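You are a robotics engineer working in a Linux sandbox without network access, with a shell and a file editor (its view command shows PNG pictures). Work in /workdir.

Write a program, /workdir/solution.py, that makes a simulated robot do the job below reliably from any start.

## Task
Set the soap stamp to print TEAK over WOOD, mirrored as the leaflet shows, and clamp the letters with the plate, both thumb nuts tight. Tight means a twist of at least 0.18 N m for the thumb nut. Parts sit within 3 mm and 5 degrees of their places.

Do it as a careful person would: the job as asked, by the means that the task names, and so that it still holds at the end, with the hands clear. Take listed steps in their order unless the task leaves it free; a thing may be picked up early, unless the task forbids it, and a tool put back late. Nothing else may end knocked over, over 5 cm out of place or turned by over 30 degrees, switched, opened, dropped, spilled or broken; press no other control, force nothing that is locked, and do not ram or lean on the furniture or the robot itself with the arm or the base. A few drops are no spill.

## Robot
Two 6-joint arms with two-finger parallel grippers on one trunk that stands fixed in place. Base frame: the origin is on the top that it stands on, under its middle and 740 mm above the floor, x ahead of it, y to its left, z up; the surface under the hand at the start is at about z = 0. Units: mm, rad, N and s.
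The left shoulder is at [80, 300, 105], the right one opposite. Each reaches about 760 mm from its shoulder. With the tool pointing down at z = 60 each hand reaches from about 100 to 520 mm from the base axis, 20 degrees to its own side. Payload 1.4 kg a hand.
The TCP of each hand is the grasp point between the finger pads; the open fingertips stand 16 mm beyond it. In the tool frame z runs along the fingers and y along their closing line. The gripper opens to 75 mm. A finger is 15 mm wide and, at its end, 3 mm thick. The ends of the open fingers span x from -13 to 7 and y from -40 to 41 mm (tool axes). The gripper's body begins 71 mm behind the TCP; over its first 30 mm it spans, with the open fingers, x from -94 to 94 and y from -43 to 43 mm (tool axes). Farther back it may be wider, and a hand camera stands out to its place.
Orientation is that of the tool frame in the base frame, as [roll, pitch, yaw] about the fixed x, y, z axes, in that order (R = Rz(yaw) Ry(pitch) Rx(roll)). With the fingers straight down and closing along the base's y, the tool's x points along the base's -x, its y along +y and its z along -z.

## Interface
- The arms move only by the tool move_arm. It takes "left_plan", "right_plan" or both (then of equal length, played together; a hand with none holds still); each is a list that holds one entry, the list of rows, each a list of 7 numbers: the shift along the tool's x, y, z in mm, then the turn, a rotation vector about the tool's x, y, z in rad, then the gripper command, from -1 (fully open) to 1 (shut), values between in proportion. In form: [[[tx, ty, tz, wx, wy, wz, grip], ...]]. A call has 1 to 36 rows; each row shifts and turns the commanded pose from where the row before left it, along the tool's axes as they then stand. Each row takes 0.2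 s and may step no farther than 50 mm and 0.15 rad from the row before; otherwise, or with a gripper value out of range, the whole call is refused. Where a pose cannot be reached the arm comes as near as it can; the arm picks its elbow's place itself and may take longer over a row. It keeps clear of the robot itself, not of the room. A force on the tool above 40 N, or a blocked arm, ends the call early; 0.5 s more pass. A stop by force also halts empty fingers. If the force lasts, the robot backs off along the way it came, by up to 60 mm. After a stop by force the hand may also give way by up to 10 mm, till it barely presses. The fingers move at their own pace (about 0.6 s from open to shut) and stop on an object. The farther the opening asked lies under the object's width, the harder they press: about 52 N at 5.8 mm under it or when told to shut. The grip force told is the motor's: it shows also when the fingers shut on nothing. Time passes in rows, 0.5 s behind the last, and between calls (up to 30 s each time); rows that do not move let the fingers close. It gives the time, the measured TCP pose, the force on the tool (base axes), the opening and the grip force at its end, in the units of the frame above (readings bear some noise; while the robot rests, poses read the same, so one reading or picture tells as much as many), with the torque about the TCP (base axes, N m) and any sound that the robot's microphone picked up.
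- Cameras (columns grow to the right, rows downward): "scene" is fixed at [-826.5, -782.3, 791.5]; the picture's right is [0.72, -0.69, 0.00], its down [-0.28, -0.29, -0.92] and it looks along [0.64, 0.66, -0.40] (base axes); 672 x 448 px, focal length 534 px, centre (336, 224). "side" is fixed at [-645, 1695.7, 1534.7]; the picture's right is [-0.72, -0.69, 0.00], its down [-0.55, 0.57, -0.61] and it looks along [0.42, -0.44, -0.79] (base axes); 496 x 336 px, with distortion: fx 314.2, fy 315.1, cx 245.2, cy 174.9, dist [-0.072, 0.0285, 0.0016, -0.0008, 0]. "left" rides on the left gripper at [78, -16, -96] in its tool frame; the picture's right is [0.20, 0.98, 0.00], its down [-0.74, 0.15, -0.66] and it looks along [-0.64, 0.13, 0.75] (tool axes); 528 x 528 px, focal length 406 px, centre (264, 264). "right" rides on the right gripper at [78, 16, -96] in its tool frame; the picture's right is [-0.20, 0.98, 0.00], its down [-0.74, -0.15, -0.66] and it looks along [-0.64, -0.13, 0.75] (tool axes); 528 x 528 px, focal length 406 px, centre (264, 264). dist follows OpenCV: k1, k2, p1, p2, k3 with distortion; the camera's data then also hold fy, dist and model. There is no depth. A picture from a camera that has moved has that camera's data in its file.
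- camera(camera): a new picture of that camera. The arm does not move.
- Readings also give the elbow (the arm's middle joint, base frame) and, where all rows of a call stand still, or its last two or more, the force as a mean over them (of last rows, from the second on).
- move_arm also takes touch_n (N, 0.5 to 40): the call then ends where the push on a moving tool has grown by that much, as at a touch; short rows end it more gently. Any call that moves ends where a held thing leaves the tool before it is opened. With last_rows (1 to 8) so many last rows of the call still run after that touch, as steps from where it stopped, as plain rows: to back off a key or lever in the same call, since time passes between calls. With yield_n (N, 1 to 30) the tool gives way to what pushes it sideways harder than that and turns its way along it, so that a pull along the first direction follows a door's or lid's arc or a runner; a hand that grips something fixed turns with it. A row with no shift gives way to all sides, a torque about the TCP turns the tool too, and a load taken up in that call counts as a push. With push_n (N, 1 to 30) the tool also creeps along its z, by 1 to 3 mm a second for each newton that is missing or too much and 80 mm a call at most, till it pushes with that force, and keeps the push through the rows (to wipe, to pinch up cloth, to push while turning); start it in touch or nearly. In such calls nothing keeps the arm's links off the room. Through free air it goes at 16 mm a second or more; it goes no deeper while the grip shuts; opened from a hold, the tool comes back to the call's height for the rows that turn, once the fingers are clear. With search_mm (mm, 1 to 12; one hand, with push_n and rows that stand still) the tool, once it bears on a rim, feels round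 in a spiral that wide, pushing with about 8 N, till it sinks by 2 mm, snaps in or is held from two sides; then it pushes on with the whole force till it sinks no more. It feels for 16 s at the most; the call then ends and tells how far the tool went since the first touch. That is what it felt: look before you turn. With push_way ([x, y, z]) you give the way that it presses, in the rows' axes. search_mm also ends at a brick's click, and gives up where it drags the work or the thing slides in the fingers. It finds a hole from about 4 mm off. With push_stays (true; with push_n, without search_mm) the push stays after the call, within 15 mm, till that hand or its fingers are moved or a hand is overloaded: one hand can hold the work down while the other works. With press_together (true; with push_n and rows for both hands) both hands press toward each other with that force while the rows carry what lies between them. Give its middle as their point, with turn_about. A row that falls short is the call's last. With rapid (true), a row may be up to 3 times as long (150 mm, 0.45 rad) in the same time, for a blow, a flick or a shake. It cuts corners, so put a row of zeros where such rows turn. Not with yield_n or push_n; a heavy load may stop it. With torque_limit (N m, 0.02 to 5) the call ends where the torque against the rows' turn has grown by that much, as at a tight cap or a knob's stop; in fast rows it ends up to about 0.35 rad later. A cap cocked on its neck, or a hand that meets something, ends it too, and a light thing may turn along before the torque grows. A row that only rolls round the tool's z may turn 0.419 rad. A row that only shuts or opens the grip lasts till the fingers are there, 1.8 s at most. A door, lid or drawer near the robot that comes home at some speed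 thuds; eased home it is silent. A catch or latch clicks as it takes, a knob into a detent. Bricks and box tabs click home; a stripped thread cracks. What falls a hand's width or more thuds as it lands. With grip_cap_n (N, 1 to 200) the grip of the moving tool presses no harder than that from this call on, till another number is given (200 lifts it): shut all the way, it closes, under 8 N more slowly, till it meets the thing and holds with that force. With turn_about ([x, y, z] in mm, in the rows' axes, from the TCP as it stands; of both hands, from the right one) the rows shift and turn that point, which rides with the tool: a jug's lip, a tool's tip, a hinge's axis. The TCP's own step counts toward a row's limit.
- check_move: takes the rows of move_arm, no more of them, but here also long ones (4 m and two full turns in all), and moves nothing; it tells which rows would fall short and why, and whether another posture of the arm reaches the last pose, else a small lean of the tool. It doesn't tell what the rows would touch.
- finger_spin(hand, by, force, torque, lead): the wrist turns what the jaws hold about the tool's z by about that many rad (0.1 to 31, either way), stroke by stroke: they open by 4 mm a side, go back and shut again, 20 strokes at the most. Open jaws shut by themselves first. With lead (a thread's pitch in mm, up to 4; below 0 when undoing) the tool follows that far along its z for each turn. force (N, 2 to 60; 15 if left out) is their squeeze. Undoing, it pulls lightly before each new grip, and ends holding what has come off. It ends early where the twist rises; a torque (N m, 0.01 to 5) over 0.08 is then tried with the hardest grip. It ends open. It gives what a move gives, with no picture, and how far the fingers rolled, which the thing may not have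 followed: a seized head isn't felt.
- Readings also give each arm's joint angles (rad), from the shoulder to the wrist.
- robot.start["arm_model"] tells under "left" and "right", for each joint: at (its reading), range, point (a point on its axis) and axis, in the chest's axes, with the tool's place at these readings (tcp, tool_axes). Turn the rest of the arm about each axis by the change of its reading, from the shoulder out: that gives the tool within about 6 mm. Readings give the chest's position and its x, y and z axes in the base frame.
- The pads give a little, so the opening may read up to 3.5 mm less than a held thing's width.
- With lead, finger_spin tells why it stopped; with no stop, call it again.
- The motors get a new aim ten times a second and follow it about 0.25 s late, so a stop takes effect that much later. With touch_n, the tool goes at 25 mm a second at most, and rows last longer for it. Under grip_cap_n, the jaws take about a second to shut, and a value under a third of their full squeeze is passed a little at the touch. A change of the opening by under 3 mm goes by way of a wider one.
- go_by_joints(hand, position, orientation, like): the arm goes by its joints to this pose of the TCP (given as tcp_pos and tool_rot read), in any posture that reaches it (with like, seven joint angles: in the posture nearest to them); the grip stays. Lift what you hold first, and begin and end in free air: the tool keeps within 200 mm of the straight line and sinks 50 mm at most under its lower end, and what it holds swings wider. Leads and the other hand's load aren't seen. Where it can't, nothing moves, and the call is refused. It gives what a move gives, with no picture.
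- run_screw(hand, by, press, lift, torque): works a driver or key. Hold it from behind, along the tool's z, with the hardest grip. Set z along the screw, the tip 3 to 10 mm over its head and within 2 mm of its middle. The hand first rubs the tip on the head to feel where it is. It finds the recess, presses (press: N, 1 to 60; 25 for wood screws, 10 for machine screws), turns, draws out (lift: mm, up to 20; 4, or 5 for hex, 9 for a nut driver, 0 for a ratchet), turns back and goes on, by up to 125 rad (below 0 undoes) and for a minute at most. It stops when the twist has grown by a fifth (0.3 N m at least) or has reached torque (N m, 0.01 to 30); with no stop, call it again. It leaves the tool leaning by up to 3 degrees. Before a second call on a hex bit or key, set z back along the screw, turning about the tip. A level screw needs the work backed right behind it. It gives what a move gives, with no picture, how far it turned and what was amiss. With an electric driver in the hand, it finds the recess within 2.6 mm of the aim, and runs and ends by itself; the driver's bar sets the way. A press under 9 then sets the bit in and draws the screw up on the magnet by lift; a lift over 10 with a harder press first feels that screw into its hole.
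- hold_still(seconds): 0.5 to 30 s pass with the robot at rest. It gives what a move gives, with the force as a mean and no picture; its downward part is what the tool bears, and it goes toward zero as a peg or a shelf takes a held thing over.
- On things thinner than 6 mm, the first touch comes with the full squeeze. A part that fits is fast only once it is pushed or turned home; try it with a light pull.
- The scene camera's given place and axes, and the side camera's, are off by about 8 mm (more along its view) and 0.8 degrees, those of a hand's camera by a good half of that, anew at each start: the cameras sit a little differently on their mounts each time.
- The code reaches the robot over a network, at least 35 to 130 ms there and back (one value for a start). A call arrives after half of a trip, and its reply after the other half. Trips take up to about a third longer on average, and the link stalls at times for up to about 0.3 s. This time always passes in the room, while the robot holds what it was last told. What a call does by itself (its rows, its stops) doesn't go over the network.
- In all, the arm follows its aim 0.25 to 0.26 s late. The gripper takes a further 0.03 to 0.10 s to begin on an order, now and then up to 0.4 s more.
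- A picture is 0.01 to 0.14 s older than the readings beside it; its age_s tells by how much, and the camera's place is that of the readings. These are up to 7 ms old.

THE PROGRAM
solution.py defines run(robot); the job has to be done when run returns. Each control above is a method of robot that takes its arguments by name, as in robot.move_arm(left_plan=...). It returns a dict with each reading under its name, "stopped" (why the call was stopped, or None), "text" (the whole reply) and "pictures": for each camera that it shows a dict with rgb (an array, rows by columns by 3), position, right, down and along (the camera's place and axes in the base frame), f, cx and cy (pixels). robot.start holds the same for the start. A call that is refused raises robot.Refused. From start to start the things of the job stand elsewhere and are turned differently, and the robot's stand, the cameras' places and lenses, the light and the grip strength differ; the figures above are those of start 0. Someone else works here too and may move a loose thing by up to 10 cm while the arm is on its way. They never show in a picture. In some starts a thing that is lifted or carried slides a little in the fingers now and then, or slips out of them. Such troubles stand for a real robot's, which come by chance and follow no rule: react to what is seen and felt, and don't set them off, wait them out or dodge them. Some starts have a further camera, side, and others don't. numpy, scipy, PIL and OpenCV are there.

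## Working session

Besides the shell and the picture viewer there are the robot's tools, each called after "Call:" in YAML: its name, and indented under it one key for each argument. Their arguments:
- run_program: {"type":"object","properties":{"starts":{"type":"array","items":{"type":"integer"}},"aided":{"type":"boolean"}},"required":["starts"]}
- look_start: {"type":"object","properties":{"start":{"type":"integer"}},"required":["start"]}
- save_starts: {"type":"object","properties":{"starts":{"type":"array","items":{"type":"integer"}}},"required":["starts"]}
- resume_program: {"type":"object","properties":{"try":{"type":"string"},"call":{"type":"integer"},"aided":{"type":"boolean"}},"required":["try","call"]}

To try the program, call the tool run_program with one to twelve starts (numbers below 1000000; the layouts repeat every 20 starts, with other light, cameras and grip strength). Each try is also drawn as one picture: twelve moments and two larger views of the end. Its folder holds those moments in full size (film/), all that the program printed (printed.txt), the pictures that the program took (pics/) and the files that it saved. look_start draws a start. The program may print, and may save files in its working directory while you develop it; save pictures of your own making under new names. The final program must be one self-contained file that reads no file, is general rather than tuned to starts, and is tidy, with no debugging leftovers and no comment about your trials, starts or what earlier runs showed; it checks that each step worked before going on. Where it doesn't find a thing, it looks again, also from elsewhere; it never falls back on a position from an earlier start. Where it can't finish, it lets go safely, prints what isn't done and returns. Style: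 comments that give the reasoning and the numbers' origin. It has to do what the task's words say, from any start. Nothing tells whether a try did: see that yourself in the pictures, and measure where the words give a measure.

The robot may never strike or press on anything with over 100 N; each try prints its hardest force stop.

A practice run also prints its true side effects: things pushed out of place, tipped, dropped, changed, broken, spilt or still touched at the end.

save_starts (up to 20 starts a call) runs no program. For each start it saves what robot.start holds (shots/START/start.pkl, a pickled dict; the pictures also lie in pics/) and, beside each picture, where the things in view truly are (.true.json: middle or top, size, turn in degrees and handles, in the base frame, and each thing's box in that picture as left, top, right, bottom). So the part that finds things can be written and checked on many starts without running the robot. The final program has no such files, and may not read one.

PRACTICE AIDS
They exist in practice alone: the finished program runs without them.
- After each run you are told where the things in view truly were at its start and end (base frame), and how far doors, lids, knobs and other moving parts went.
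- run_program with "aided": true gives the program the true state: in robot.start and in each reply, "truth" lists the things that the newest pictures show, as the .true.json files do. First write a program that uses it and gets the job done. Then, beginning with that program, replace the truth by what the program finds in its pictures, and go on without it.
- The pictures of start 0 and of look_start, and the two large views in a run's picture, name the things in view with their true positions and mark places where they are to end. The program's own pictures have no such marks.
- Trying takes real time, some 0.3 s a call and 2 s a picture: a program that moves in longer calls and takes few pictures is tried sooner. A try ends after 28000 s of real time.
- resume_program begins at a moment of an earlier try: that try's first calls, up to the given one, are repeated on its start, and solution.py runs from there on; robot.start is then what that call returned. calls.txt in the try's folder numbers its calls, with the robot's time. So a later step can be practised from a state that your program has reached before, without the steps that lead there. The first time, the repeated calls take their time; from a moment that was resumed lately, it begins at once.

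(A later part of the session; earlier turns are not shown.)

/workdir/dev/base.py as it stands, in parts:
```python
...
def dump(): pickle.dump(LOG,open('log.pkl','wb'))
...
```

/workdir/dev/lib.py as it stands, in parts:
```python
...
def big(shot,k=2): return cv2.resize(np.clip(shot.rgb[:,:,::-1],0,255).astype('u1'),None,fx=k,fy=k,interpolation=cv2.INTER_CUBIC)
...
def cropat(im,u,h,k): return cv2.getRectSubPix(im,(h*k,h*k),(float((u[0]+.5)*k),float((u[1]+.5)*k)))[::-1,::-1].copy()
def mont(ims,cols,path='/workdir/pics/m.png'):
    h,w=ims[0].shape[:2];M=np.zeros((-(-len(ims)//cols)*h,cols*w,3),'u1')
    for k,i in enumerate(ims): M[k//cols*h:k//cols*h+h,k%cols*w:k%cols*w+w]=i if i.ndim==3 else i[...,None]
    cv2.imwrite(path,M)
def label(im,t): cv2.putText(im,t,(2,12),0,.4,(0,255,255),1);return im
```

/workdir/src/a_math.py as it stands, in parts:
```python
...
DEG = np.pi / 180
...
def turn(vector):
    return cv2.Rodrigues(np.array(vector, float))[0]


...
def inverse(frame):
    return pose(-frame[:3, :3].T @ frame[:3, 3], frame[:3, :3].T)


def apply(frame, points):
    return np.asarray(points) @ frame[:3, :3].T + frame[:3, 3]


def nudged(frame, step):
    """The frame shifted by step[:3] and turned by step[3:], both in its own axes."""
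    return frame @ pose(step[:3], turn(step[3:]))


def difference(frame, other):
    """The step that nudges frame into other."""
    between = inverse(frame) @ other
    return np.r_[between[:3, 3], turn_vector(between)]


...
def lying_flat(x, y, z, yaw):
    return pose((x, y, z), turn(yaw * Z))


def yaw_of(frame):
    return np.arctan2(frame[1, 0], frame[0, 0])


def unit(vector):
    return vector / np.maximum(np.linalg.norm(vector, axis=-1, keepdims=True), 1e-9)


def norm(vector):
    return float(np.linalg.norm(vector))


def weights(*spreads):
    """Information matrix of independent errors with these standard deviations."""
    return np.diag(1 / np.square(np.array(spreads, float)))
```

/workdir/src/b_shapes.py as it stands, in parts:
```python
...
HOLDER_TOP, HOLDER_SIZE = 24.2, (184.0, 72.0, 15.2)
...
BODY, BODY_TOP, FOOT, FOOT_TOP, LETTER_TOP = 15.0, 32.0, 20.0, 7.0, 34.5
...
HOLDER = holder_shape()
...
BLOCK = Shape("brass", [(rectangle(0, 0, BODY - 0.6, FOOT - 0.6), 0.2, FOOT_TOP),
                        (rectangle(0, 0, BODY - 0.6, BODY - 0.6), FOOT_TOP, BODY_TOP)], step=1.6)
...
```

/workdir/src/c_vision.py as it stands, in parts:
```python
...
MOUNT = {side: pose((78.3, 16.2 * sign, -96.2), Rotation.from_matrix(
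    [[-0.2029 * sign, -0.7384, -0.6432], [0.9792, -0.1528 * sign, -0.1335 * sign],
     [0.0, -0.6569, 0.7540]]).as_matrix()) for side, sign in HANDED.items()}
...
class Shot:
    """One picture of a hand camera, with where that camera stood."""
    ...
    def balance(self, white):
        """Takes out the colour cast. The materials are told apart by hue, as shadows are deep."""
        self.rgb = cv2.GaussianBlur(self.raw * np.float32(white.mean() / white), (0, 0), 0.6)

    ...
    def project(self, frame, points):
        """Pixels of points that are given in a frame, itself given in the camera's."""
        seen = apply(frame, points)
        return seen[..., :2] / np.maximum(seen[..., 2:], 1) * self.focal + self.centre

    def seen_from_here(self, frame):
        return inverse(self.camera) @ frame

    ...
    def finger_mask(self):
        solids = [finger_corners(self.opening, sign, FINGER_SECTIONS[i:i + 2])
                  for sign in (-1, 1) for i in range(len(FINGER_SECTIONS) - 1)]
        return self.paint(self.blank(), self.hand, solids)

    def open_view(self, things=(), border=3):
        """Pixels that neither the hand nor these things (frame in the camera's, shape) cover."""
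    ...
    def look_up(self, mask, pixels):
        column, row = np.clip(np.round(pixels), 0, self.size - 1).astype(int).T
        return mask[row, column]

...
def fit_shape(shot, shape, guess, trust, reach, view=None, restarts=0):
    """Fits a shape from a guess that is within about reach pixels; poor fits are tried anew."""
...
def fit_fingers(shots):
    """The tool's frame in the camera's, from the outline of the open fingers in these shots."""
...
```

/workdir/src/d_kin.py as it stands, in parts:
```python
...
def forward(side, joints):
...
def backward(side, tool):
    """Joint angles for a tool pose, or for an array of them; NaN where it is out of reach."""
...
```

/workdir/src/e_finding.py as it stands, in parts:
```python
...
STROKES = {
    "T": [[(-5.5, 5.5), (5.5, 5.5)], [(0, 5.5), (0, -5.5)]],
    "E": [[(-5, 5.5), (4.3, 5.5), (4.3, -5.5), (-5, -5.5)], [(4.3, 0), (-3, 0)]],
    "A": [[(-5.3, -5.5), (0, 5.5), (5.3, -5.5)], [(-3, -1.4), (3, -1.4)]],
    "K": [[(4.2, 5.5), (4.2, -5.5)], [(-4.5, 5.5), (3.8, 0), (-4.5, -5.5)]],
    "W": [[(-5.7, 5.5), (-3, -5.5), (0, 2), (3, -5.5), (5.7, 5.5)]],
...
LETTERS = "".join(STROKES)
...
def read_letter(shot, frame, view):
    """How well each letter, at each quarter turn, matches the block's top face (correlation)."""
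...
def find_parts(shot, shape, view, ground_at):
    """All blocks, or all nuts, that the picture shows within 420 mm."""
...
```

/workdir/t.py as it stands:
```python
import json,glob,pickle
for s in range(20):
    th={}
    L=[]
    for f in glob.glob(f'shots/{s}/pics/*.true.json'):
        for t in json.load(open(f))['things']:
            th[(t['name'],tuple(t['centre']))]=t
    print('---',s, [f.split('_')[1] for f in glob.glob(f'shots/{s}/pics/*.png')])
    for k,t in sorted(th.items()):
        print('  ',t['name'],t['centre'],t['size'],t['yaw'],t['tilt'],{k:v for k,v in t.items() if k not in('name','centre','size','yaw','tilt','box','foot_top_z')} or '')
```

```bash
cd /workdir && grep -v 'move_arm stop: None | .* joints allow' runs/007_start1/log.txt | sed -n '28,150p' | cut -c1-200
```

```text
[c56 p27 t114]   take T 0.05 s0.98 d183 [-2.95 -4.52 -1.09] [ 1.52 -0.17 -0.77] | true  t  d=[-3.5 -1.8 -3.8] yaw 103.0 tilt 0
[c59 p28 t116]   take T 0.03 s0.89 d171 [0.01 0.4  0.22] [ 0.89 -0.06 -2.25] | true  t  d=[-3.7 -1.8 -3.6] yaw 103.0 tilt 0
[c64 p30 t123] SETBACK it is not where it was
[c663 p273 t1744] PLAN brass T 0.26 w5.1 [ 357. -193.   26.] yaw 103 tilt 1 | true  t  d=[ 1.4 -0.4 -0.3] yaw 103.0 tilt 0
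[c663 p273 t1744]      right direct grip [ 5.8 -0.  34.4] z [-0.41  0.   -0.91] joints [ 26.  15. 105.  65. 115. 103.] cpu 73
[c667 p274 t1756]   take T 0.01 s0.85 d183 [-0.26  6.42 -4.79] [ 0.44 -1.02  0.29] | true  t  d=[-4.8 -2.4 -4.9] yaw 103.0 tilt 0
[c670 p275 t1759]   take T 0.01 s0.93 d171 [-0.11 -0.82  1.55] [ 0.42  0.72 -1.57] | true  t  d=[-3.8 -2.1 -3.4] yaw 103.0 tilt 0
[c675 p277 t1766] SETBACK it is not where it was
[c681 p280 t1780] PLAN brass T 0.16 w5.0 [ 353. -193.   27.] yaw 101 tilt 0 | true  t  d=[-3.  -0.4  0.6] yaw 103.0 tilt 0
[c681 p280 t1780]      right direct grip [ 4.5 -0.  35.2] z [-0.28  0.   -0.96] joints [ 22.  11. 108.  62. 108. 100.] cpu 75
[c684 p281 t1789]   take T 0.09 s0.84 d183 [-0.53  1.11 -3.23] [1.87 1.46 0.21] | true  t  d=[-3.5 -0.6 -2.6] yaw 103.0 tilt 0
[c687 p282 t1792]   take T 0.01 s0.91 d177 [-0.11  1.14 -2.44] [-0.35 -2.51  1.96] | true  t  d=[-4.7 -1.8 -5. ] yaw 103.0 tilt 0
[c689 p283 t1794]   take T 0.07 s0.82 d150 [-0.27 -1.55  0.4 ] [ 0.28  0.21 -2.15] | true  t  d=[-3.  -1.6 -4.6] yaw 103.0 tilt 0
[c691 p284 t1796]   take T 0.07 s0.88 d152 [ 1.12  0.35 -0.29] [-0.68 -0.24  2.54] | true  t  d=[-3.7 -0.7 -4.9] yaw 103.0 tilt 0
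[c694 p284 t1799]   grip w 13.3 miss [0.02 1.12 0.35] [-0.33 -0.21 -0.59] f [-0.3 -0.2  0.4]
[c696 p285 t1801]   fit hold 0.67 79 [-0.9  -0.51  0.33] [ 0.1   0.02 -0.26]
[c699 p286 t1809]   fit hold 0.65 75 [ 0.18 -0.22  0.17] [-0.31  0.67 -0.45]
[c699 p286 t1809]   fit holder 0.99 136 [ 1.22 -1.13  0.32] [-0.04  0.8   0.11]
[c699 p286 t1809] over [-8.76 -0.88  4.78] [-0.95 -0.51 -0.64]
[c701 p287 t1811]   fit hold 0.63 74 [0.35 0.02 0.37] [-0.17  0.2  -0.22]
[c701 p287 t1811]   fit holder 1.00 139 [ 0.7   1.31 -0.26] [ 0.11 -0.02 -0.21]
[c701 p287 t1811] over [-2.38 -2.92 -2.64] [-0.6  -0.03  0.04]
[c703 p288 t1812]   fit hold 0.48 57 [ 0.9  -0.44 -0.12] [-0.06 -1.37  0.68]
[c703 p288 t1812]   fit holder 0.96 134 [ 0.24 -0.06 -0.04] [ 0.08 -0.01  0.03]
[c703 p288 t1812] over [ 1.81 -0.43 -1.4 ] [-0.62 -1.32  0.57]
[c705 p289 t1813]   fit hold 0.62 74 [-0.81  0.16 -0.01] [-0.66  0.91 -0.03]
[c705 p289 t1813]   fit holder 0.98 134 [-0.65 -0.25  0.3 ] [ 0.01 -0.    0.01]
[c705 p289 t1813] over [-0.75  0.62 -0.22] [-0.42  0.71  0.56]
[c707 p290 t1814]   fit hold 0.69 82 [-0.32 -0.03 -0.16] [-0.02  0.22  0.45]
[c707 p290 t1814]   fit holder 0.99 139 [-0.69 -1.08 -0.64] [-0.11 -0.05  0.19]
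[c707 p290 t1814] over [-0.06  1.52  2.78] [-0.09  0.66  0.18]
[c709 p290 t1817] down 7.77 [1.8 1.5 1.6] None time: 1817.1
left_tcp_pos: [276.4, 355.8, 145.3]
left_tool_rot: [-3.136, 0.011, -2.894]
left_ft_force: [0.2, -0.4, 0.0]
left_torque: [-0.01, -0.02, 0.01]
left_width: 75.0
left_grasp_force: 0.0
left_jo
[c710 p291 t1817]   fit hold 0.47 56 [-0.86  0.52 -0.17] [ 0.93  0.74 -0.22]
[c710 p291 t1817]   fit holder 0.95 145 [0.24 0.26 0.39] [ 0.02  0.02 -0.09]
[c710 p291 t1817] in [-1.61  0.3  -2.3 ] [ 1.18  0.79 -0.34] [1.8 1.5 1.6]
[c712 p291 t1820] PLAN brass E 0.34 w5.0 [294. 324.  27.] yaw -4 tilt 1 | true  e  d=[-1.3  2.4  0.8] yaw -4.0 tilt 0
[c712 p291 t1820]      left direct grip [-1.5  0.  36. ] z [ 0.  0. -1.] joints [ -4.   5. 118.  57.  90.  -9.] cpu 78
[c716 p292 t1828]   take E 0.23 s0.97 d180 [-0.92  0.01 -1.65] [-0.21 -0.48  1.17] | true  e  d=[-2.3  2.6 -0.9] yaw -4.0 tilt 0
[c719 p293 t1831]   take E 0.19 s0.94 d168 [0.07 0.43 0.68] [-0.14 -0.35 -0.19] | true  e  d=[-2.4  3.  -0.2] yaw -4.0 tilt 0
[c721 p294 t1833]   take E 0.17 s0.90 d149 [ 0.49  0.14 -1.12] [-0.15 -0.11 -0.6 ] | true  e  d=[-1.9  3.2 -1.3] yaw -4.0 tilt 0
[c724 p294 t1836]   grip w 13.2 miss [0.97 0.04 0.87] [-0.    0.61  0.19] f [ 0.2 -0.2  1. ]
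[c726 p295 t1838]   fit hold 0.60 54 [-0.03 -0.5   0.67] [-0.44  1.22  0.05]
[c728 p296 t1843]   fit hold 0.60 53 [ 0.07  0.12 -0.2 ] [ 0.39 -0.25  0.12]
[c728 p296 t1843]   fit holder 0.94 117 [-1.32 -0.36  0.33] [-0.07 -0.15 -0.08]
[c728 p296 t1843] over [-6.08 -0.97  3.13] [ 0.06 -0.07  0.21]
[c730 p297 t1844]   fit hold 0.56 50 [-0.18 -0.05  0.38] [-0.01 -0.03 -0.11]
[c730 p297 t1844]   fit holder 0.94 118 [ 1.42 -1.14 -0.82] [-0.09  0.02 -0.19]
[c730 p297 t1844] over [-3.86 -0.63 -1.71] [-0.07  0.38  0.17]
[c732 p298 t1845]   fit hold 0.42 37 [-0.38 -0.16  0.66] [-0.15 -0.2   0.41]
[c732 p298 t1845]   fit holder 0.95 124 [0.05 0.31 0.46] [-0.06 -0.07  0.01]
[c732 p298 t1845] over [ 0.08 -0.2  -1.19] [-0.31 -0.17  0.53]
[c733 p298 t1847] move_arm stop: stopped in row 3 (left hand): the force on the tool changed by as much as was asked; the commanded pose now lies on the row's line, as far along as the tool got | left
[c733 p298 t1847] down 0.55 [-1.7  1.1 -0.9] stopped in row 3 (left hand): the force on the tool changed by as much as was asked; the commanded pose now lies on the row's line, as far along as the too
left_tcp_pos: [413.7, 59.0, 58.8]
left_tool_rot: [-3.136, 0.031, 1.552]
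left_ft_force: [-1.7, 1.1, -0.9]
left_torque: [0.05, -0.03, 0.01]
left_width: 13.2
left_grasp_force: 50.4
left_join
[c734 p298 t1864] search 4.87 [0.8 0.  9.1] None time: 1863.8
left_tcp_pos: [413.3, 59.1, 54.5]
left_tool_rot: [-3.138, 0.038, 1.541]
left_ft_force: [0.8, 0.0, 9.1]
left_mean force: [-0.32, 0.46, 8.24]
left_torque: [-0.18, 0.1, 0.01]
left_width: 13.2
left_grasp_force: 51.0
left_joint angles: [0.668, 0.73, 0.0, 1.105, 1.288, 1.538, -0.932]
left_elb
[c735 p299 t1864]   fit hold 0.48 43 [0.14 0.14 0.13] [ 0.39 -0.39  0.1 ]
[c735 p299 t1864]   fit holder 0.96 117 [ 0.36 -0.03 -1.18] [-0.06 -0.02 -0.05]
[c735 p299 t1864] in [-1.13  0.11  2.35] [ 0.18 -0.59 -0.2 ] [0.8 0.  9.1]
[c737 p299 t1867] PLAN brass A 0.50 w4.8 [ 263. -165.   27.] yaw -4 tilt 1 | true  a  d=[ 0.1 -1.5  0.6] yaw -3.0 tilt 0
[c737 p299 t1867]      left direct grip [-8.8  0.  34.4] z [ 0.41  0.   -0.91] joints [ 70.  52.  46.  71. 110.  63.] cpu 80
[c740 p300 t1873]   take A 0.18 s0.98 d170 [-0.44  1.57  1.31] [ 0.12 -0.14  2.99] | true  a  d=[-0.2  0.1  1.9] yaw -3.0 tilt 0
[c743 p301 t1876]   take A 0.19 s0.94 d162 [ 1.34  0.1  -1.19] [-0.51  0.76 -2.12] | true  a  d=[1.3 0.3 0.7] yaw -3.0 tilt 0
[c745 p302 t1878]   take A 0.14 s0.79 d144 [1.62 0.81 1.06] [ 1.17 -1.49  3.63] | true  a  d=[2.6 0.7 1.7] yaw -3.0 tilt 0
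[c747 p303 t1880]   take A 0.17 s0.74 d146 [-0.93 -1.03 -2.37] [-1.08  1.13 -4.12] | true  a  d=[ 2.  -0.  -0.7] yaw -3.0 tilt 0
[c749 p304 t1882]   take A 0.14 s0.75 d143 [0.69 0.99 2.36] [ 0.89 -1.22  3.81] | true  a  d=[2.4 0.7 1.6] yaw -3.0 tilt 0
[c753 p304 t1887]   grip w 13.3 miss [ 1.72  5.06 -5.12] [-0.38 -0.04  1.11] f [-1.3  3.2  0.1]
[c755 p305 t1888]   fit hold 0.18 22 [ 0.07 -0.06  0.19] [-0.09  0.12 -0.1 ]
[c755 p305 t1888]   fit hold 0.71 67 [ 2.34 -3.74 -2.15] [1.17 2.78 0.5 ]
[c757 p306 t1894]   fit hold 0.62 60 [ 0.18 -0.16  0.08] [-0.21  0.    0.58]
[c757 p306 t1894]   fit holder 0.99 132 [ 1.42 -0.19 -0.12] [-0.14 -0.45 -0.26]
[c757 p306 t1894] over [-4.14  1.64  4.02] [-0.08 -0.    1.5 ]
[c759 p307 t1896]   fit hold 0.76 72 [-0.51 -0.4  -0.1 ] [-0.97  0.85  0.42]
[c759 p307 t1896]   fit holder 0.99 128 [ 0.24 -0.03 -0.23] [-0.13 -0.02 -0.05]
[c759 p307 t1896] over [ 2.57  1.18 -5.21] [-0.82  0.35  1.21]
[c761 p308 t1897]   fit hold 0.68 64 [ 0.49 -0.06 -0.07] [-0.18 -0.24 -0.  ]
[c761 p308 t1897]   fit holder 1.00 124 [-0.39  0.37  0.44] [ 0.07 -0.01  0.07]
[c761 p308 t1897] over [ 3.57  0.6  -7.75] [-0.62 -0.29  0.59]
[c763 p309 t1898]   fit hold 0.64 60 [-0.22 -0.01  0.01] [0.01 0.18 0.02]
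[c763 p309 t1898]   fit holder 0.99 123 [-0.84  0.88 -0.03] [0.08 0.05 0.15]
[c763 p309 t1898] over [ 3.29  0.69 -7.5 ] [-0.37 -0.29  0.61]
[c765 p310 t1899]   fit hold 0.68 65 [ 0.06  0.05 -0.21] [ 0.04  0.42 -0.21]
[c765 p310 t1899]   fit holder 1.00 123 [-0.4   0.26 -0.23] [ 0.02 -0.04  0.06]
[c765 p310 t1899] over [ 3.08  0.82 -7.34] [-0.44  0.    0.42]
[c767 p310 t1902] move_arm stop: stopped in row 6 (left hand): the force on the tool changed by as much as was asked; the commanded pose now lies on the row's line, as far along as the tool got | left
[c767 p310 t1902] down 10.47 [-1.1  0.6  0.2] stopped in row 6 (left hand): the force on the tool changed by as much as was asked; the commanded pose now lies on the row's line, as far along as the to
left_tcp_pos: [415.6, 82.4, 49.5]
left_tool_rot: [-3.138, 0.531, 1.559]
left_ft_force: [-1.1, 0.6, 0.2]
left_torque: [0.01, 0.06, 0.0]
left_width: 13.2
left_grasp_force: 51.4
left_joint a
[c768 p311 t1902]   fit hold 0.47 47 [-0.69  0.6   0.05] [1.01 0.92 1.05]
[c768 p311 t1902]   fit holder 1.00 124 [ 0.08 -0.42 -0.35] [ 0.03  0.03 -0.03]
[c768 p311 t1902] in [ 2.53  1.42 -4.18] [0.59 0.11 1.64] [-1.1  0.6  0.2]
[c770 p311 t1904] PLAN brass K 0.35 w4.6 [465. 240.  25.] yaw 165 tilt 1 | true  k  d=[ 0.4  2.7 -0.6] yaw 164.0 tilt 0
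[c770 p311 t1904]      left direct grip [-1.5  0.  36. ] z [ 0.  0. -1.] joints [ 9. 45. 59. 76. 89. -6.] cpu 82
[c773 p312 t1909]   take K 0.36 s1.02 d180 [ 3.06 -0.91 -0.45] [ 0.09  1.56 -0.4 ] | true  k  d=[-2.8  4.5 -1. ] yaw 164.0 tilt 0
[c776 p313 t1912]   take K 0.34 s0.95 d169 [-0.25  0.45 -0.09] [ 0.17 -0.01  0.1 ] | true  k  d=[-2.6  4.1 -1.1] yaw 164.0 tilt 0
[c778 p314 t1914]   take K 0.36 s0.89 d149 [ 0.24 -0.28  0.71] [-0.43  0.38  0.02] | true  k  d=[-2.9  4.3 -0.4] yaw 164.0 tilt 0
[c781 p314 t1917]   grip w 13.2 miss [ 1.01 -1.02  0.48] [-0.34  0.21 -0.28] f [-1.5  0.  -0.8]
```

```bash
cd /workdir && python3 t.py 2>&1 | cut -c1-250 | head -45
```

```text
--- 0 ['scene.png', 'left.png', 'right.png', 'side.png']
   keeper plate [282.0, -30.0, 22.0] [180.0, 58.0, 5.0] -90.0 0 
   leaflet [632.0, -30.0, 133.0] [420.0, 193.0, 265.0] -90.0 0 
   letter a block [421.0, -383.0, 26.0] [15.0, 20.0, 34.0] -78.0 0 
   letter e block [165.0, 0.0, 9.0] [15.0, 20.0, 34.0] -94.0 97 
   letter i block [387.0, 245.0, 26.0] [15.0, 20.0, 34.0] 90.0 0 
   letter k block [336.0, -57.0, 26.0] [15.0, 20.0, 34.0] -48.0 0 
   letter l block [452.0, 190.0, 26.0] [15.0, 20.0, 34.0] -90.0 0 
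   letter n block [452.0, -305.0, 26.0] [15.0, 20.0, 34.0] -90.0 0 
   letter o block [235.0, -161.0, 26.0] [15.0, 20.0, 34.0] 84.0 0 
   letter o block [452.0, 311.0, 26.0] [15.0, 20.0, 34.0] 144.0 0 
   letter t block [346.0, -278.0, 26.0] [15.0, 20.0, 34.0] 33.0 0 
   letter w block [264.0, 120.0, 26.0] [15.0, 20.0, 34.0] 81.0 0 
   stamp board [367.0, -30.0, 10.0] [850.0, 300.0, 19.0] -90.0 0 
   thumb nut [291.0, -264.0, 17.0] [28.0, 28.0, 16.0] -5.0 0 
   thumb nut [345.0, 149.0, 17.0] [28.0, 28.0, 16.0] -12.0 0 
   type holder [397.0, -30.0, 24.0] [184.0, 72.0, 30.0] -90.0 0 
--- 1 ['scene.png', 'left.png', 'right.png', 'side.png']
   keeper plate [282.0, 70.0, 22.0] [180.0, 58.0, 5.0] -90.0 0 
   letter a block [263.0, -164.0, 26.0] [15.0, 20.0, 34.0] -3.0 0 
   letter d block [511.0, -143.0, 26.0] [15.0, 20.0, 34.0] 102.0 0 
   letter e block [295.0, 322.0, 26.0] [15.0, 20.0, 34.0] -4.0 0 
   letter i block [387.0, 345.0, 26.0] [15.0, 20.0, 34.0] 90.0 0 
   letter k block [465.0, 237.0, 26.0] [15.0, 20.0, 34.0] 164.0 0 
   letter l block [452.0, 290.0, 26.0] [15.0, 20.0, 34.0] -90.0 0 
   letter n block [452.0, -205.0, 26.0] [15.0, 20.0, 34.0] -90.0 0 
   letter o block [247.0, 190.0, 26.0] [15.0, 20.0, 34.0] -82.0 0 
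   letter o block [611.0, -193.0, 17.0] [15.0, 20.0, 34.0] 101.0 0 
   letter t block [356.0, -193.0, 26.0] [15.0, 20.0, 34.0] 103.0 0 
   letter w block [258.0, 265.0, 26.0] [15.0, 20.0, 34.0] -19.0 0 
   stamp board [367.0, 70.0, 10.0] [850.0, 300.0, 19.0] -90.0 0 
   thumb nut [344.0, 302.0, 17.0] [28.0, 28.0, 16.0] -29.0 0 
   thumb nut [426.0, -294.0, 17.0] [28.0, 28.0, 16.0] 138.0 0 
   type holder [397.0, 70.0, 24.0] [184.0, 72.0, 30.0] -90.0 0 
--- 2 ['scene.png', 'left.png', 'right.png', 'side.png']
   keeper plate [282.0, -80.0, 22.0] [180.0, 58.0, 5.0] -90.0 0 
   letter a block [410.0, -375.0, 26.0] [15.0, 20.0, 34.0] -125.0 0 
   letter d block [185.0, -133.0, 17.0] [15.0, 20.0, 34.0] 130.0 0 
   letter e block [558.0, 252.0, 8.0] [15.0, 20.0, 34.0] -179.0 90 
   letter i block [387.0, 195.0, 26.0] [15.0, 20.0, 34.0] 90.0 0 
   letter k block [498.0, 174.0, 26.0] [15.0, 20.0, 34.0] 134.0 0 
   letter l block [452.0, 140.0, 26.0] [15.0, 20.0, 34.0] -90.0 0 
   letter n block [452.0, -355.0, 26.0] [15.0, 20.0, 34.0] -90.0 0 
   letter o block [202.0, -52.0, 17.0] [15.0, 20.0, 34.0] -130.0 0 
   letter o block [280.0, -339.0, 26.0] [15.0, 20.0, 34.0] 86.0 0 
```

```bash
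cd /workdir && cat dev/prep.py dev/lib.py dev/f1.py; ls runs/007_start1 | grep -v '^o[0-9]'; ls runs/007_start1/pics | wc -l; ls runs/007_start1/pics | sed -n '1,14p'; sed -n '50,62p' runs/007_start1/calls.txt | cut -c1-200; cat runs/007_start1/pics/$(ls runs/007_start1/pics | grep json | sed -n 20p)
```

```text
exec(open('/workdir/dev/lib.py').read())
# calibrate dataset runs offline and store camera poses
def load(run):
    L=pickle.load(open(f'runs/006_start{run}/log.pkl','rb'));out=[]
    t=[t for t in L[0]['truth'] if t['name']=='type holder'][0];H=lying_flat(*t['centre'][:2],HOLDER_TOP,t['yaw']*DEG)
    for side in('right','left'):
        Ls=[l for l in L if l['side']==side and l['tag'] not in('step','rep')]
        S=[Shot(l['cam'],side,l['w'],np.ones(3)) for l in Ls];f=fit_fingers([s for s in S if s.opening>74][:4])
        for s in S: s.hand=f.frame
        white=np.median([s.raw[cv2.erode(s.finger_mask(),np.ones((9,9)))>0].mean(0) for s in S[:12]],0)
        fits=[]
        for s,l in zip(S,Ls):
            s.balance(white);s.truth=l['truth'];s.tag=l['tag'];s.camera=s.reading@inverse(MOUNT[side])@inverse(f.frame);s.q=backward(side,s.reading@inverse(MOUNT[side]))
            T0=s.seen_from_here(H);u=s.project(T0,np.zeros(3))
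            if 0<T0[2,3]<380 and 0<u[0]<528 and 0<u[1]<400:
                r=fit_shape(s,HOLDER,T0,weights(12,12,8,.04,.04,.07),35,restarts=12)
                if r.share>.7 and r.matched>70: fits.append((s,r))
        def cam(s,x): return nudged(forward(side,s.q+x[:6]),x[6:12])@inverse(f.frame)
        Ws=[np.linalg.cholesky(np.linalg.inv(np.linalg.inv(r.information+1e-6*np.eye(6))+np.diag([.5,.5,.5,.003,.003,.003])**2)).T for s,r in fits]
        res=lambda x:[difference(r.frame,inverse(cam(s,x))@H) for s,r in fits]
        sol=least_squares(lambda x:np.r_[np.concatenate([W@d for W,d in zip(Ws,res(x))]),x[:6]/.04,x[6:9]/1.5,x[9:]/.005],np.zeros(12),loss='soft_l1',x_scale='jac');r=np.array(res(sol.x))
        print(run,side,'%.2f'%f.share,white,len(fits),'rms',np.sqrt((r[:,:3]**2).mean(0)),np.sqrt((r[:,3:]**2).mean(0))/DEG,sol.x[:6]/DEG,sol.x[6:9],sol.x[9:]/DEG)
        for s in S: s.camera=cam(s,sol.x);s.holder=H;s.white=white;del s.rgb
        out+=S
    return out
pickle.dump({r:load(r) for r in('0','3','8','10')},open('dev/data.pkl','wb'))
import glob,pickle,time,sys
for _f in sorted(glob.glob('/workdir/src/[a-z]_*.py')): exec(compile(open(_f).read(),_f,'exec'))
np.set_printoptions(precision=2,suppress=True,linewidth=170)
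def big(shot,k=2): return cv2.resize(np.clip(shot.rgb[:,:,::-1],0,255).astype('u1'),None,fx=k,fy=k,interpolation=cv2.INTER_CUBIC)
def overlay(im,shot,shape,frame,k=2,view=None,r=14):
    m=match_edges(shot,shape,frame,shot.open_view() if view is None else view,2,True)
    if m is None: return im
    u=shot.project(frame,m[0]);res=((m[1]-u)*m[2]).sum(1)
    for p,e in zip(u,res): cv2.circle(im,tuple(np.round(((p+.5)*k-.5)*16).astype(int)),r,(0,255,0) if abs(e)<.9 else (0,0,255),-1,cv2.LINE_AA,4)
    return im
def cropat(im,u,h,k): return cv2.getRectSubPix(im,(h*k,h*k),(float((u[0]+.5)*k),float((u[1]+.5)*k)))[::-1,::-1].copy()
def mont(ims,cols,path='/workdir/pics/m.png'):
    h,w=ims[0].shape[:2];M=np.zeros((-(-len(ims)//cols)*h,cols*w,3),'u1')
    for k,i in enumerate(ims): M[k//cols*h:k//cols*h+h,k%cols*w:k%cols*w+w]=i if i.ndim==3 else i[...,None]
    cv2.imwrite(path,M)
def label(im,t): cv2.putText(im,t,(2,12),0,.4,(0,255,255),1);return im
exec(open('/workdir/dev/lib.py').read())
import json
D=pickle.load(open('dev/data.pkl','rb'))
LEAF=Shape("paper",[(rectangle(0,0,LEAFLET_WIDTH+10,2),-3,LEAFLET_HEIGHT/np.cos(LEAFLET_LEAN))],step=500)
ims=[];rows=[]
for run,S in D.items():
    TR={}
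    for s in S:
        for t in s.truth or []: TR[(t['name'],tuple(np.round(np.array(t['centre'])/3)))]=t
    TR=list(TR.values())
    H=S[0].holder
    def ground(p):
        q=apply(inverse(H),p);return 9. if abs(q[0])<425 and abs(q[1]+30)<150 else 0.
    for i,s in enumerate(S):
        if run=='10' and s.side=='left' or s.tag=='holder' and i%3: continue
        s.balance(s.white);view=s.open_view([(s.seen_from_here(H@pose((0,LEAFLET_Y,-HOLDER_TOP),turn(-LEAFLET_LEAN*X))),LEAF)]);t0=time.time()
        for shape in(BLOCK,NUT):
            for g in find_parts(s,shape,view,ground):
                c=[t for t in TR if ('block' if shape is BLOCK else 'nut') in t['name']]
                t=min(c,key=lambda t:norm(g.middle-t['centre']));e=norm(g.middle-t['centre']);tilt=np.arccos(g.frame[2,2])/DEG
                dy=(yaw_of(g.frame)/DEG-t['yaw']+180)%360-180;L=t['name'][7].upper()
                if L in'OIN': dy=(dy+90)%180-90
                bad=e>20 or abs(tilt-t['tilt'])>12 or shape is BLOCK and t['tilt']<5 and(abs((dy+90)%180-90)>15 or g.letter and(g.letter!=L or abs(dy)>15))
                rows.append((shape is BLOCK,bool(bad),g.share,g.in_view,g.distance,g.legible,e))
                if bad:
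                    T=s.seen_from_here(g.frame)
                    ims.append(label(cropat(overlay(big(s,2),s,shape,T,2,view),s.project(T,shape.middle),90,2),f"{g.letter or '-'}{g.legible:.2f} s{g.share:.2f} v{g.in_view:.1f} {g.distance:.0f}"))
                    cv2.putText(ims[-1],f"{run}/{i} e{e:.0f} t{tilt:.0f}/{t['tilt']} y{dy:.0f}",(2,174),0,.4,(0,255,255),1)
        dt=time.time()-t0;del s.rgb
rows=np.array(rows);print(len(rows),rows[:,1].sum(),dt)
g=rows[rows[:,1]==0];print(np.percentile(g[g[:,0]==1][:,2:],[5,25,50,75,95],axis=0));print(np.percentile(g[g[:,0]==0][:,2:],[5,25,50,75,95],axis=0))
mont(ims[:64],8)
calls.txt
film
film.png
log.txt
pics
printed.txt
solution.py
1164
000_left.json
000_left.png
000_right.json
000_right.png
000_scene.json
000_scene.png
000_side.json
000_side.png
001_right.json
001_right.png
003_right.json
003_right.png
006_right.json
006_right.png
50 97.1 s move_arm
51 97.1 s camera
52 100.8 s move_arm
53 100.9 s camera
54 112.5 s move_arm
55 113.5 s move_arm
56 113.5 s camera
57 114.9 s move_arm
58 116.5 s move_arm
59 116.5 s camera
60 118.5 s move_arm
61 118.6 s camera
62 122.4 s move_arm
{"position": [224.1, 298.3, 254.5], "right": [-0.2873, 0.9578, 0.0007], "down": [0.723, 0.2164, 0.6561], "along": [0.6282, 0.189, -0.7547], "f": 406.5, "cx": 264.0, "cy": 264.0, "age_s": 0.028}
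```

```bash
cd /workdir && cat > dev/prep2.py <<'E'
exec(open('/workdir/dev/lib.py').read())
import json,re
from PIL import Image
def truth0(start):
    T={}
    for f in glob.glob(f'shots/{start}/pics/*.true.json')+glob.glob(f'shots/{start}/*.true.json'):
        d=json.load(open(f));d=d if isinstance(d,list) else d.get('things',d)
        for t in d: T[(t['name'],tuple(t['centre']))]=t
    return list(T.values())
def load(start,last):
    TR=truth0(start);out=[]
    t=[t for t in TR if t['name']=='type holder'][0];H=lying_flat(*t['centre'][:2],HOLDER_TOP,t['yaw']*DEG)
    for side in('right','left'):
        S=[]
        for f in sorted(glob.glob(f'runs/007_start{start}/pics/*_{side}.png'),key=lambda p:int(p.split('/')[-1].split('_')[0])):
            n=int(f.split('/')[-1].split('_')[0])
            if n==0 or n>last: continue
            c=json.load(open(f[:-3]+'json'));c['rgb']=np.array(Image.open(f).convert('RGB'));s=Shot(c,side,75,np.ones(3));s.n=n;del s.rgb;S.append(s)
        for s in S[:8]: s.balance(np.ones(3))
        f=fit_fingers(S[:8])
        for s in S: s.hand=f.frame
        white=np.median([s.raw[cv2.erode(s.finger_mask(),np.ones((9,9)))>0].mean(0) for s in S[:8]],0)
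        fits=[]
        for s in S:
            s.truth=TR;s.camera=s.reading@inverse(MOUNT[side])@inverse(f.frame);s.q=backward(side,s.reading@inverse(MOUNT[side]))
            T0=s.seen_from_here(H);u=s.project(T0,np.zeros(3))
            if 0<T0[2,3]<380 and 0<u[0]<528 and 0<u[1]<400 and len(fits)<25:
                s.balance(white);r=fit_shape(s,HOLDER,T0,weights(12,12,8,.04,.04,.07),35,restarts=12);del s.rgb
                if r.share>.75 and r.matched>80: fits.append((s,r))
        def cam(s,x): return nudged(forward(side,s.q+x[:6]),x[6:12])@inverse(f.frame)
        Ws=[np.linalg.cholesky(np.linalg.inv(np.linalg.inv(r.information+1e-6*np.eye(6))+np.diag([.5,.5,.5,.003,.003,.003])**2)).T for s,r in fits]
        res=lambda x:[difference(r.frame,inverse(cam(s,x))@H) for s,r in fits]
        sol=least_squares(lambda x:np.r_[np.concatenate([W@d for W,d in zip(Ws,res(x))]),x[:6]/.04,x[6:9]/1.5,x[9:]/.005],np.zeros(12),loss='soft_l1',x_scale='jac');r=np.array(res(sol.x))
        print(start,side,len(S),'%.2f'%f.share,white,len(fits),'rms',np.sqrt((r[:,:3]**2).mean(0)),np.sqrt((r[:,3:]**2).mean(0))/DEG,sol.x[:6]/DEG,sol.x[6:9],sol.x[9:]/DEG)
        for s in S: s.camera=cam(s,sol.x);s.holder=H;s.white=white;s.__dict__.pop('rgb',0);s.tag=''
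        out+=S
    return out
pickle.dump({'1':load(1,330)},open('dev/data2.pkl','wb'))
E
ls shots/1 shots/1/pics | head -20; time python3 dev/prep2.py; grep -n 'PLAN\|SETB' runs/007_start4/log.txt | cut -c1-130
```

```text
shots/1:
pics
start.pkl

shots/1/pics:
000_left.json
000_left.png
000_left.true.json
000_right.json
000_right.png
000_right.true.json
000_scene.json
000_scene.png
000_scene.true.json
000_side.json
000_side.png
000_side.true.json
1 right 55 0.95 [59.32 57.76 52.48] 5 rms [0.32 0.89 0.77] [0.5  0.3  0.22] [-1.22  0.48  0.19  0.85 -1.72  0.58] [ 1.77  1.41 -1.16] [ 0.05 -0.09 -0.02]
1 left 63 0.84 [43.   42.34 38.33] 9 rms [0.5  0.76 0.72] [0.52 0.19 0.19] [ 0.17  0.58 -0.9   0.82  1.1   0.77] [ 2.19 -0.39  0.67] [ 0.26  0.   -0.  ]
54:[c53 p26 t106] PLAN brass T 0.35 w3.9 [ 289. -170.   26.] yaw 76 tilt 0 | true  t  d=[ 0.4 -3.3 -0.1] yaw 76.0 tilt 0
77:[c72 p31 t146] PLAN brass T 0.35 w2.0 [321. -30.  25.] yaw -58 tilt 0 | true  t  d=[ 3.7 -3.3 -0.9] yaw -59.0 tilt 0
129:[c101 p41 t180] PLAN brass E 0.21 w2.8 [229.  27.  23.] yaw -61 tilt 1 | true  e  d=[ 4.4 -1.8 -2.5] yaw -62.0 tilt 0
191:[c130 p51 t228] PLAN brass A 0.39 w4.4 [ 363. -288.   24.] yaw -49 tilt 1 | true  a  d=[-0.1 -4.7 -1.5] yaw -49.0 tilt 0
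215:[c150 p56 t258] PLAN brass A 0.23 w2.0 [320. -29.  25.] yaw -45 tilt 0 | true  a  d=[ 1.9 -1.9 -0.9] yaw -44.0 tilt 0
283:[c185 p68 t314] PLAN brass K 0.27 w4.1 [354. 287.  24.] yaw -58 tilt 0 | true  k  d=[ 6.6 -2.6 -2.2] yaw -56.0 tilt 0
289:[c191 p70 t327] SETBACK it is not where it was
290:[c191 p70 t327] PLAN brass K 0.27 w0.0 [354. 287.  24.] yaw -58 tilt 0 | true  k  d=[ 6.6 -2.6 -2.2] yaw -56.0 tilt 0
352:[c220 p80 t377] PLAN brass W 0.17 w2.7 [483. 419.  24.] yaw -54 tilt 2 | true  w  d=[ 6.3 -5.9 -1.5] yaw -52.0 tilt 0
418:[c256 p94 t444] PLAN brass O 0.13 w4.9 [464.  24.  26.] yaw 86 tilt 1 | true  o  d=[ 5.3 -4.9 -0.2] yaw -93.0 tilt 0
430:[c266 p98 t457] SETBACK it lies otherwise than it seemed to
431:[c266 p98 t457] PLAN brass O 0.13 w3.8 [464.  19.  22.] yaw 175 tilt 3 | true  o  d=[  5.4 -10.   -4.2] yaw -93.0 tilt 0
436:[c269 p99 t463] SETBACK it lies otherwise than it seemed to
437:[c269 p99 t463] PLAN brass O 0.13 w4.9 [464.  24.  24.] yaw 89 tilt 0 | true  o  d=[ 5.3 -4.7 -1.8] yaw -93.0 tilt 0
656:[c587 p233 t1280] PLAN brass O 0.13 w5.2 [497. -18.  26.] yaw 33 tilt 2 | true  o  d=[ 4.1 -5.4 -0.3] yaw 37.0 tilt 0
720:[c617 p243 t1335] PLAN brass D 0.17 w4.8 [ 414. -232.   26.] yaw -171 tilt 0 | true  d  d=[ 0.9 -5.  -0.3] yaw -170.0 tilt 0
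730:[c625 p246 t1346] SETBACK it lies otherwise than it seemed to
731:[c625 p246 t1346] PLAN brass D 0.17 w4.3 [ 418. -233.   23.] yaw -82 tilt 2 | true  d  d=[ 5.1 -5.6 -3. ] yaw -170.0 tilt 0
736:[c628 p247 t1352] SETBACK it lies otherwise than it seemed to
737:[c628 p247 t1352] PLAN brass D 0.17 w4.4 [ 415. -233.   25.] yaw 7 tilt 1 | true  d  d=[ 2.3 -5.9 -1.3] yaw -170.0 tilt 0
742:[c631 p248 t1358] SETBACK it lies otherwise than it seemed to
real	0m4.049s
user	0m3.474s
sys	0m0.445s
```

```bash
cd /workdir && cat > dev/r1.py <<'E'
exec(open('/workdir/dev/lib.py').read())
D=pickle.load(open('dev/data.pkl','rb'));D.update(pickle.load(open('dev/data2.pkl','rb')))
out=[]
_S=Sighting
class Sighting(_S):
    def __init__(s,shot,shape,fit,view):
        super().__init__(shot,shape,fit,view);s.fit=fit
for run,S in D.items():
    TR={}
    for s in S:
        for t in s.truth or []: TR[(t['name'],tuple(np.round(np.array(t['centre'])/3)))]=t
    TR=[t for t in TR.values() if 'block' in t['name']];H=S[0].holder
    def ground(p):
        q=apply(inverse(H),p);return 9. if abs(q[0])<425 and abs(q[1]+30)<150 else 0.
    for i,s in enumerate(S):
        if run=='10' and s.side=='left' or s.tag=='holder' and i%3: continue
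        s.balance(s.white);view=s.open_view()
        for g in find_parts(s,BLOCK,view,ground):
            t=min(TR,key=lambda t:norm(g.middle-t['centre']))
            if norm(g.middle-t['centre'])<20: out.append(dict(run=run,i=i,t=t,frame=g.fit.frame,share=g.fit.share,in_view=g.in_view,d=g.distance))
        del s.rgb
pickle.dump(out,open('dev/sight.pkl','wb'));print(len(out))
E
cat > dev/r2.py <<'E'
exec(open('/workdir/dev/lib.py').read())
D=pickle.load(open('dev/data.pkl','rb'));D.update(pickle.load(open('dev/data2.pkl','rb')))
O=pickle.load(open('dev/sight.pkl','rb'));rows=[];ims=[];last=None
for o in O:
    s=D[o['run']][o['i']]
    if s is not last:
        if last is not None: del last.rgb
        s.balance(s.white);view=s.open_view();last=s
    t=o['t']
    if t['tilt']>5: continue
    F=s.camera@o['frame'];dy=(t['yaw']-yaw_of(F)/DEG)%360;q=int(round(dy/90))%4
    if F[2,2]<.9: continue
    sc=read_letter(s,o['frame'],view)
    if sc.max()==0: continue
    L=t['name'][7].upper();li=LETTERS.index(L);ll=-np.log(1-np.clip(sc,0,.95)**2)
    same=np.zeros(sc.shape,bool);same[li,q]=True
    if L in'NI': same[li,(q+2)%4]=True
    if L=='O': same[li]=True
    m=ll[same].max()-ll[~same].max();rv=np.unravel_index(np.where(same,-1,ll).argmax(),ll.shape)
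    rows.append((li,m,sc[same].max(),o['d'],q%2,o['share']))
    if m<0.12 and sc.max()>.5 or L in 'OD' and len(sys.argv)>1:
        ims.append(label(cropat(big(s,3),s.project(o['frame'],BODY_TOP*Z),50,3),f"{L}>{LETTERS[rv[0]]}{(rv[1]-q)%4} {m:.2f} c{sc[same].max():.2f} {o['d']:.0f}"))
        ims[-1]=np.uint8(255*(ims[-1]/255.)**.6)
rows=np.array(rows)
for li,L in enumerate(LETTERS):
    r=rows[rows[:,0]==li];print(L,len(r),'margin',np.percentile(r[:,1],[0,10,25,50,75,95]),'c',np.percentile(r[:,2],[10,50,90]),'cross',r[:,4].sum())
print(np.sort(rows[:,1])[:20]);mont(ims[:60],10)
E
time python3 dev/r1.py; time python3 dev/r2.py
```

```text
369
T 25 margin [0.16 0.42 1.06 1.3  1.68 1.85] c [0.88 0.94 0.96] cross 0.0
E 27 margin [-0.52 -0.12 -0.05  0.78  1.05  1.49] c [0.68 0.87 0.92] cross 5.0
A 25 margin [0.53 0.9  1.17 1.53 1.7  1.92] c [0.9  0.93 0.97] cross 0.0
K 30 margin [-0.49  0.15  0.31  0.88  1.28  1.67] c [0.76 0.89 0.93] cross 0.0
W 20 margin [0.39 0.45 0.75 1.06 1.85 2.07] c [0.86 0.9  0.94] cross 0.0
O 53 margin [-0.42 -0.05  0.18  0.36  0.46  0.8 ] c [0.76 0.87 0.91] cross 4.0
D 16 margin [-0.36 -0.17  0.1   0.58  0.88  1.25] c [0.77 0.88 0.94] cross 1.0
N 23 margin [-0.16  0.19  0.86  1.32  1.58  1.76] c [0.76 0.91 0.93] cross 0.0
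I 29 margin [0.08 0.45 1.08 1.34 1.53 1.59] c [0.84 0.95 0.96] cross 0.0
L 22 margin [-0.16  0.4   0.94  1.38  1.63  1.82] c [0.85 0.93 0.96] cross 1.0
[-0.52 -0.49 -0.45 -0.42 -0.36 -0.29 -0.25 -0.21 -0.18 -0.16 -0.16 -0.15 -0.13 -0.11 -0.1  -0.1  -0.1  -0.09 -0.06 -0.05]
real	1m7.321s
user	1m6.272s
sys	0m0.646s

real	0m7.437s
user	0m7.349s
sys	0m0.217s
```

View /workdir/pics/m.png

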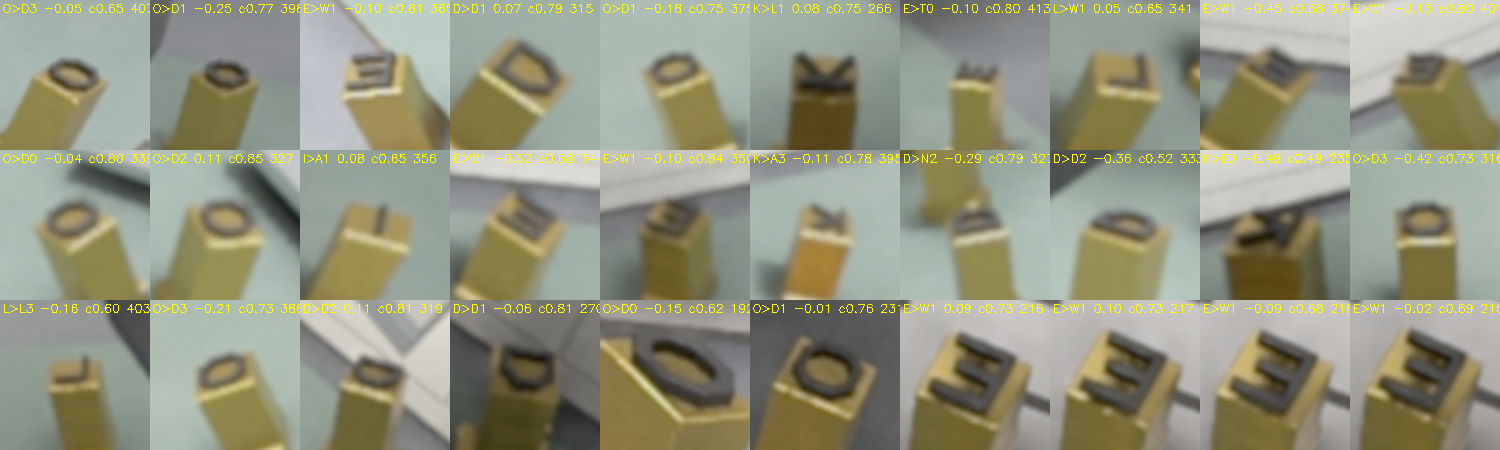

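```bash
cd /workdir && cat > dev/r3.py <<'E'
exec(open('/workdir/dev/lib.py').read())
D=pickle.load(open('dev/data.pkl','rb'));D.update(pickle.load(open('dev/data2.pkl','rb')))
O=pickle.load(open('dev/sight.pkl','rb'));last=None
def rl(shot,frame,view,mode,width=6,bl=.9,slack=3,lift=0.3,inn=5):
    ray = unit(inverse(frame)[:3, 3] - BODY_TOP * Z)
    n=32+slack-3
    steps = np.arange(-n, n+1) / 4
    face = np.stack([*np.meshgrid(steps, steps), np.full((len(steps),) * 2, BODY_TOP)], -1)
    pixels = np.float32(shot.project(frame, face))
    inner = slice(inn, -inn)
    if ray[2] < 0.3 or shot.look_up(view, pixels[5:-5, 5:-5].reshape(-1, 2)).mean() < 0.97: return None
    c = cv2.remap(shot.rgb, pixels[..., 0], pixels[..., 1], cv2.INTER_LINEAR)
    ex=(c[...,0]+c[...,1])/2-c[...,2]
    seen={'lum':np.log(c[...,:2].sum(2)+20),'hue':ex/(c.sum(2)+15),'ex':ex,'sq':ex/np.sqrt(c.sum(2)+15)}[mode]
    hidden = -ray[:2] / ray[2] * (LETTER_TOP - lift - BODY_TOP)
    blur = 4 * frame[2, 3] / shot.focal * bl
    scores = np.zeros((len(LETTERS), 4))
    for (index, letter), quarter in itertools.product(enumerate(LETTERS), range(4)):
        drawn = np.full((65,65), 255, np.uint8)
        for stroke, share in itertools.product(STROKES[letter], np.linspace(0, 1, 2 + int(norm(hidden)))):
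            corners = np.array(stroke) @ turn(quarter * np.pi / 2 * Z)[:2, :2].T + share * hidden
            cv2.polylines(drawn, [np.int32((corners * 4 + 32) * 16)], False, 0, width, shift=4)
        drawn = cv2.GaussianBlur(np.float32(drawn), (0, 0), blur)[inner, inner]
        scores[index, quarter] = cv2.matchTemplate(np.float32(seen[inn-3:len(seen)-inn+3, inn-3:len(seen)-inn+3]), drawn, cv2.TM_CCOEFF_NORMED).max()
    return scores
V=[dict(mode='lum'),dict(mode='hue'),dict(mode='sq'),dict(mode='ex'),dict(mode='sq',slack=5),dict(mode='sq',width=8),dict(mode='sq',bl=1.3),dict(mode='sq',inn=7),dict(mode='sq',inn=3),dict(mode='sq',lift=0),dict(mode='sq',slack=7,width=8,inn=6)]
R=[[] for v in V]
for o in O:
    s=D[o['run']][o['i']]
    if s is not last:
        if last is not None: del last.rgb
        s.balance(s.white);view=s.open_view();last=s
    t=o['t']
    F=s.camera@o['frame'];dy=(t['yaw']-yaw_of(F)/DEG)%360;q=int(round(dy/90))%4
    if t['tilt']>5 or F[2,2]<.9: continue
    for v,r in zip(V,R):
        sc=rl(s,o['frame'],view,**v)
        if sc is None: continue
        L=t['name'][7].upper();li=LETTERS.index(L);ll=-np.log(1-np.clip(sc,0,.95)**2)
        same=np.zeros(sc.shape,bool);same[li,q]=True
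        if L in'NI': same[li,(q+2)%4]=True
        if L=='O': same[li]=True
        r.append((L in'OD',ll[same].max()-ll[~same].max(),sc[same].max(),unit(inverse(o['frame'])[:3,3]-32*Z)[2],o['d']))
for v,r in zip(V,R):
    r=np.array(r);od=r[:,0]>0;st=r[:,3]>.55
    print(v,'worst',np.sort(r[:,1])[:4],'neg',(r[:,1]<0).sum(),'OD',np.percentile(r[od,1],[10,25,50]),'rest',np.percentile(r[~od,1],[10,25,50]),'steep',st.sum(),np.sort(r[st,1])[:3],'c',np.median(r[:,2]).round(2))
E
time python3 dev/r3.py
```

```text
{'mode': 'lum'} worst [-0.52 -0.49 -0.45 -0.42] neg 23 OD [-0.08  0.15  0.37] rest [0.16 0.75 1.25] steep 236 [-0.52 -0.45 -0.42] c 0.9
{'mode': 'hue'} worst [-1.59 -1.3  -1.2  -1.19] neg 114 OD [-0.11 -0.02  0.07] rest [-0.63 -0.34  0.03] steep 236 [-1.01 -0.89 -0.82] c 0.66
{'mode': 'sq'} worst [-1.45 -1.24 -1.15 -0.98] neg 78 OD [-0.18 -0.01  0.2 ] rest [-0.56 -0.06  0.37] steep 236 [-0.98 -0.84 -0.77] c 0.8
{'mode': 'ex'} worst [-1.09 -1.06 -1.05 -1.03] neg 55 OD [-0.22  0.04  0.3 ] rest [-0.44  0.12  0.56] steep 236 [-1.09 -0.78 -0.75] c 0.86
{'mode': 'sq', 'slack': 5} worst [-1.47 -1.28 -1.14 -1.03] neg 89 OD [-0.21 -0.04  0.2 ] rest [-0.66 -0.14  0.33] steep 235 [-0.97 -0.97 -0.96] c 0.81
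{'mode': 'sq', 'width': 8} worst [-1.59 -1.36 -1.24 -0.97] neg 78 OD [-0.2  -0.    0.19] rest [-0.53 -0.1   0.29] steep 236 [-0.94 -0.78 -0.78] c 0.8
{'mode': 'sq', 'bl': 1.3} worst [-1.45 -1.4  -1.34 -1.21] neg 78 OD [-0.21 -0.01  0.21] rest [-0.66 -0.08  0.41] steep 236 [-1.07 -0.9  -0.85] c 0.82
{'mode': 'sq', 'inn': 7} worst [-1.78 -1.75 -1.49 -1.25] neg 66 OD [-0.16 -0.01  0.3 ] rest [-0.57  0.03  0.61] steep 236 [-1.25 -1.04 -1.  ] c 0.86
{'mode': 'sq', 'inn': 3} worst [-1.08 -0.89 -0.84 -0.84] neg 89 OD [-0.17 -0.03  0.1 ] rest [-0.47 -0.12  0.15] steep 236 [-0.69 -0.68 -0.65] c 0.7
{'mode': 'sq', 'lift': 0} worst [-1.43 -1.32 -1.3  -1.  ] neg 75 OD [-0.2  -0.03  0.19] rest [-0.53 -0.06  0.38] steep 236 [-0.98 -0.84 -0.77] c 0.81
{'mode': 'sq', 'slack': 7, 'width': 8, 'inn': 6} worst [-1.7  -1.66 -1.39 -1.27] neg 85 OD [-0.24 -0.01  0.25] rest [-0.75 -0.31  0.37] steep 229 [-1.19 -1.14 -1.07] c 0.84
real	0m55.974s
user	0m55.456s
sys	0m0.331s
```

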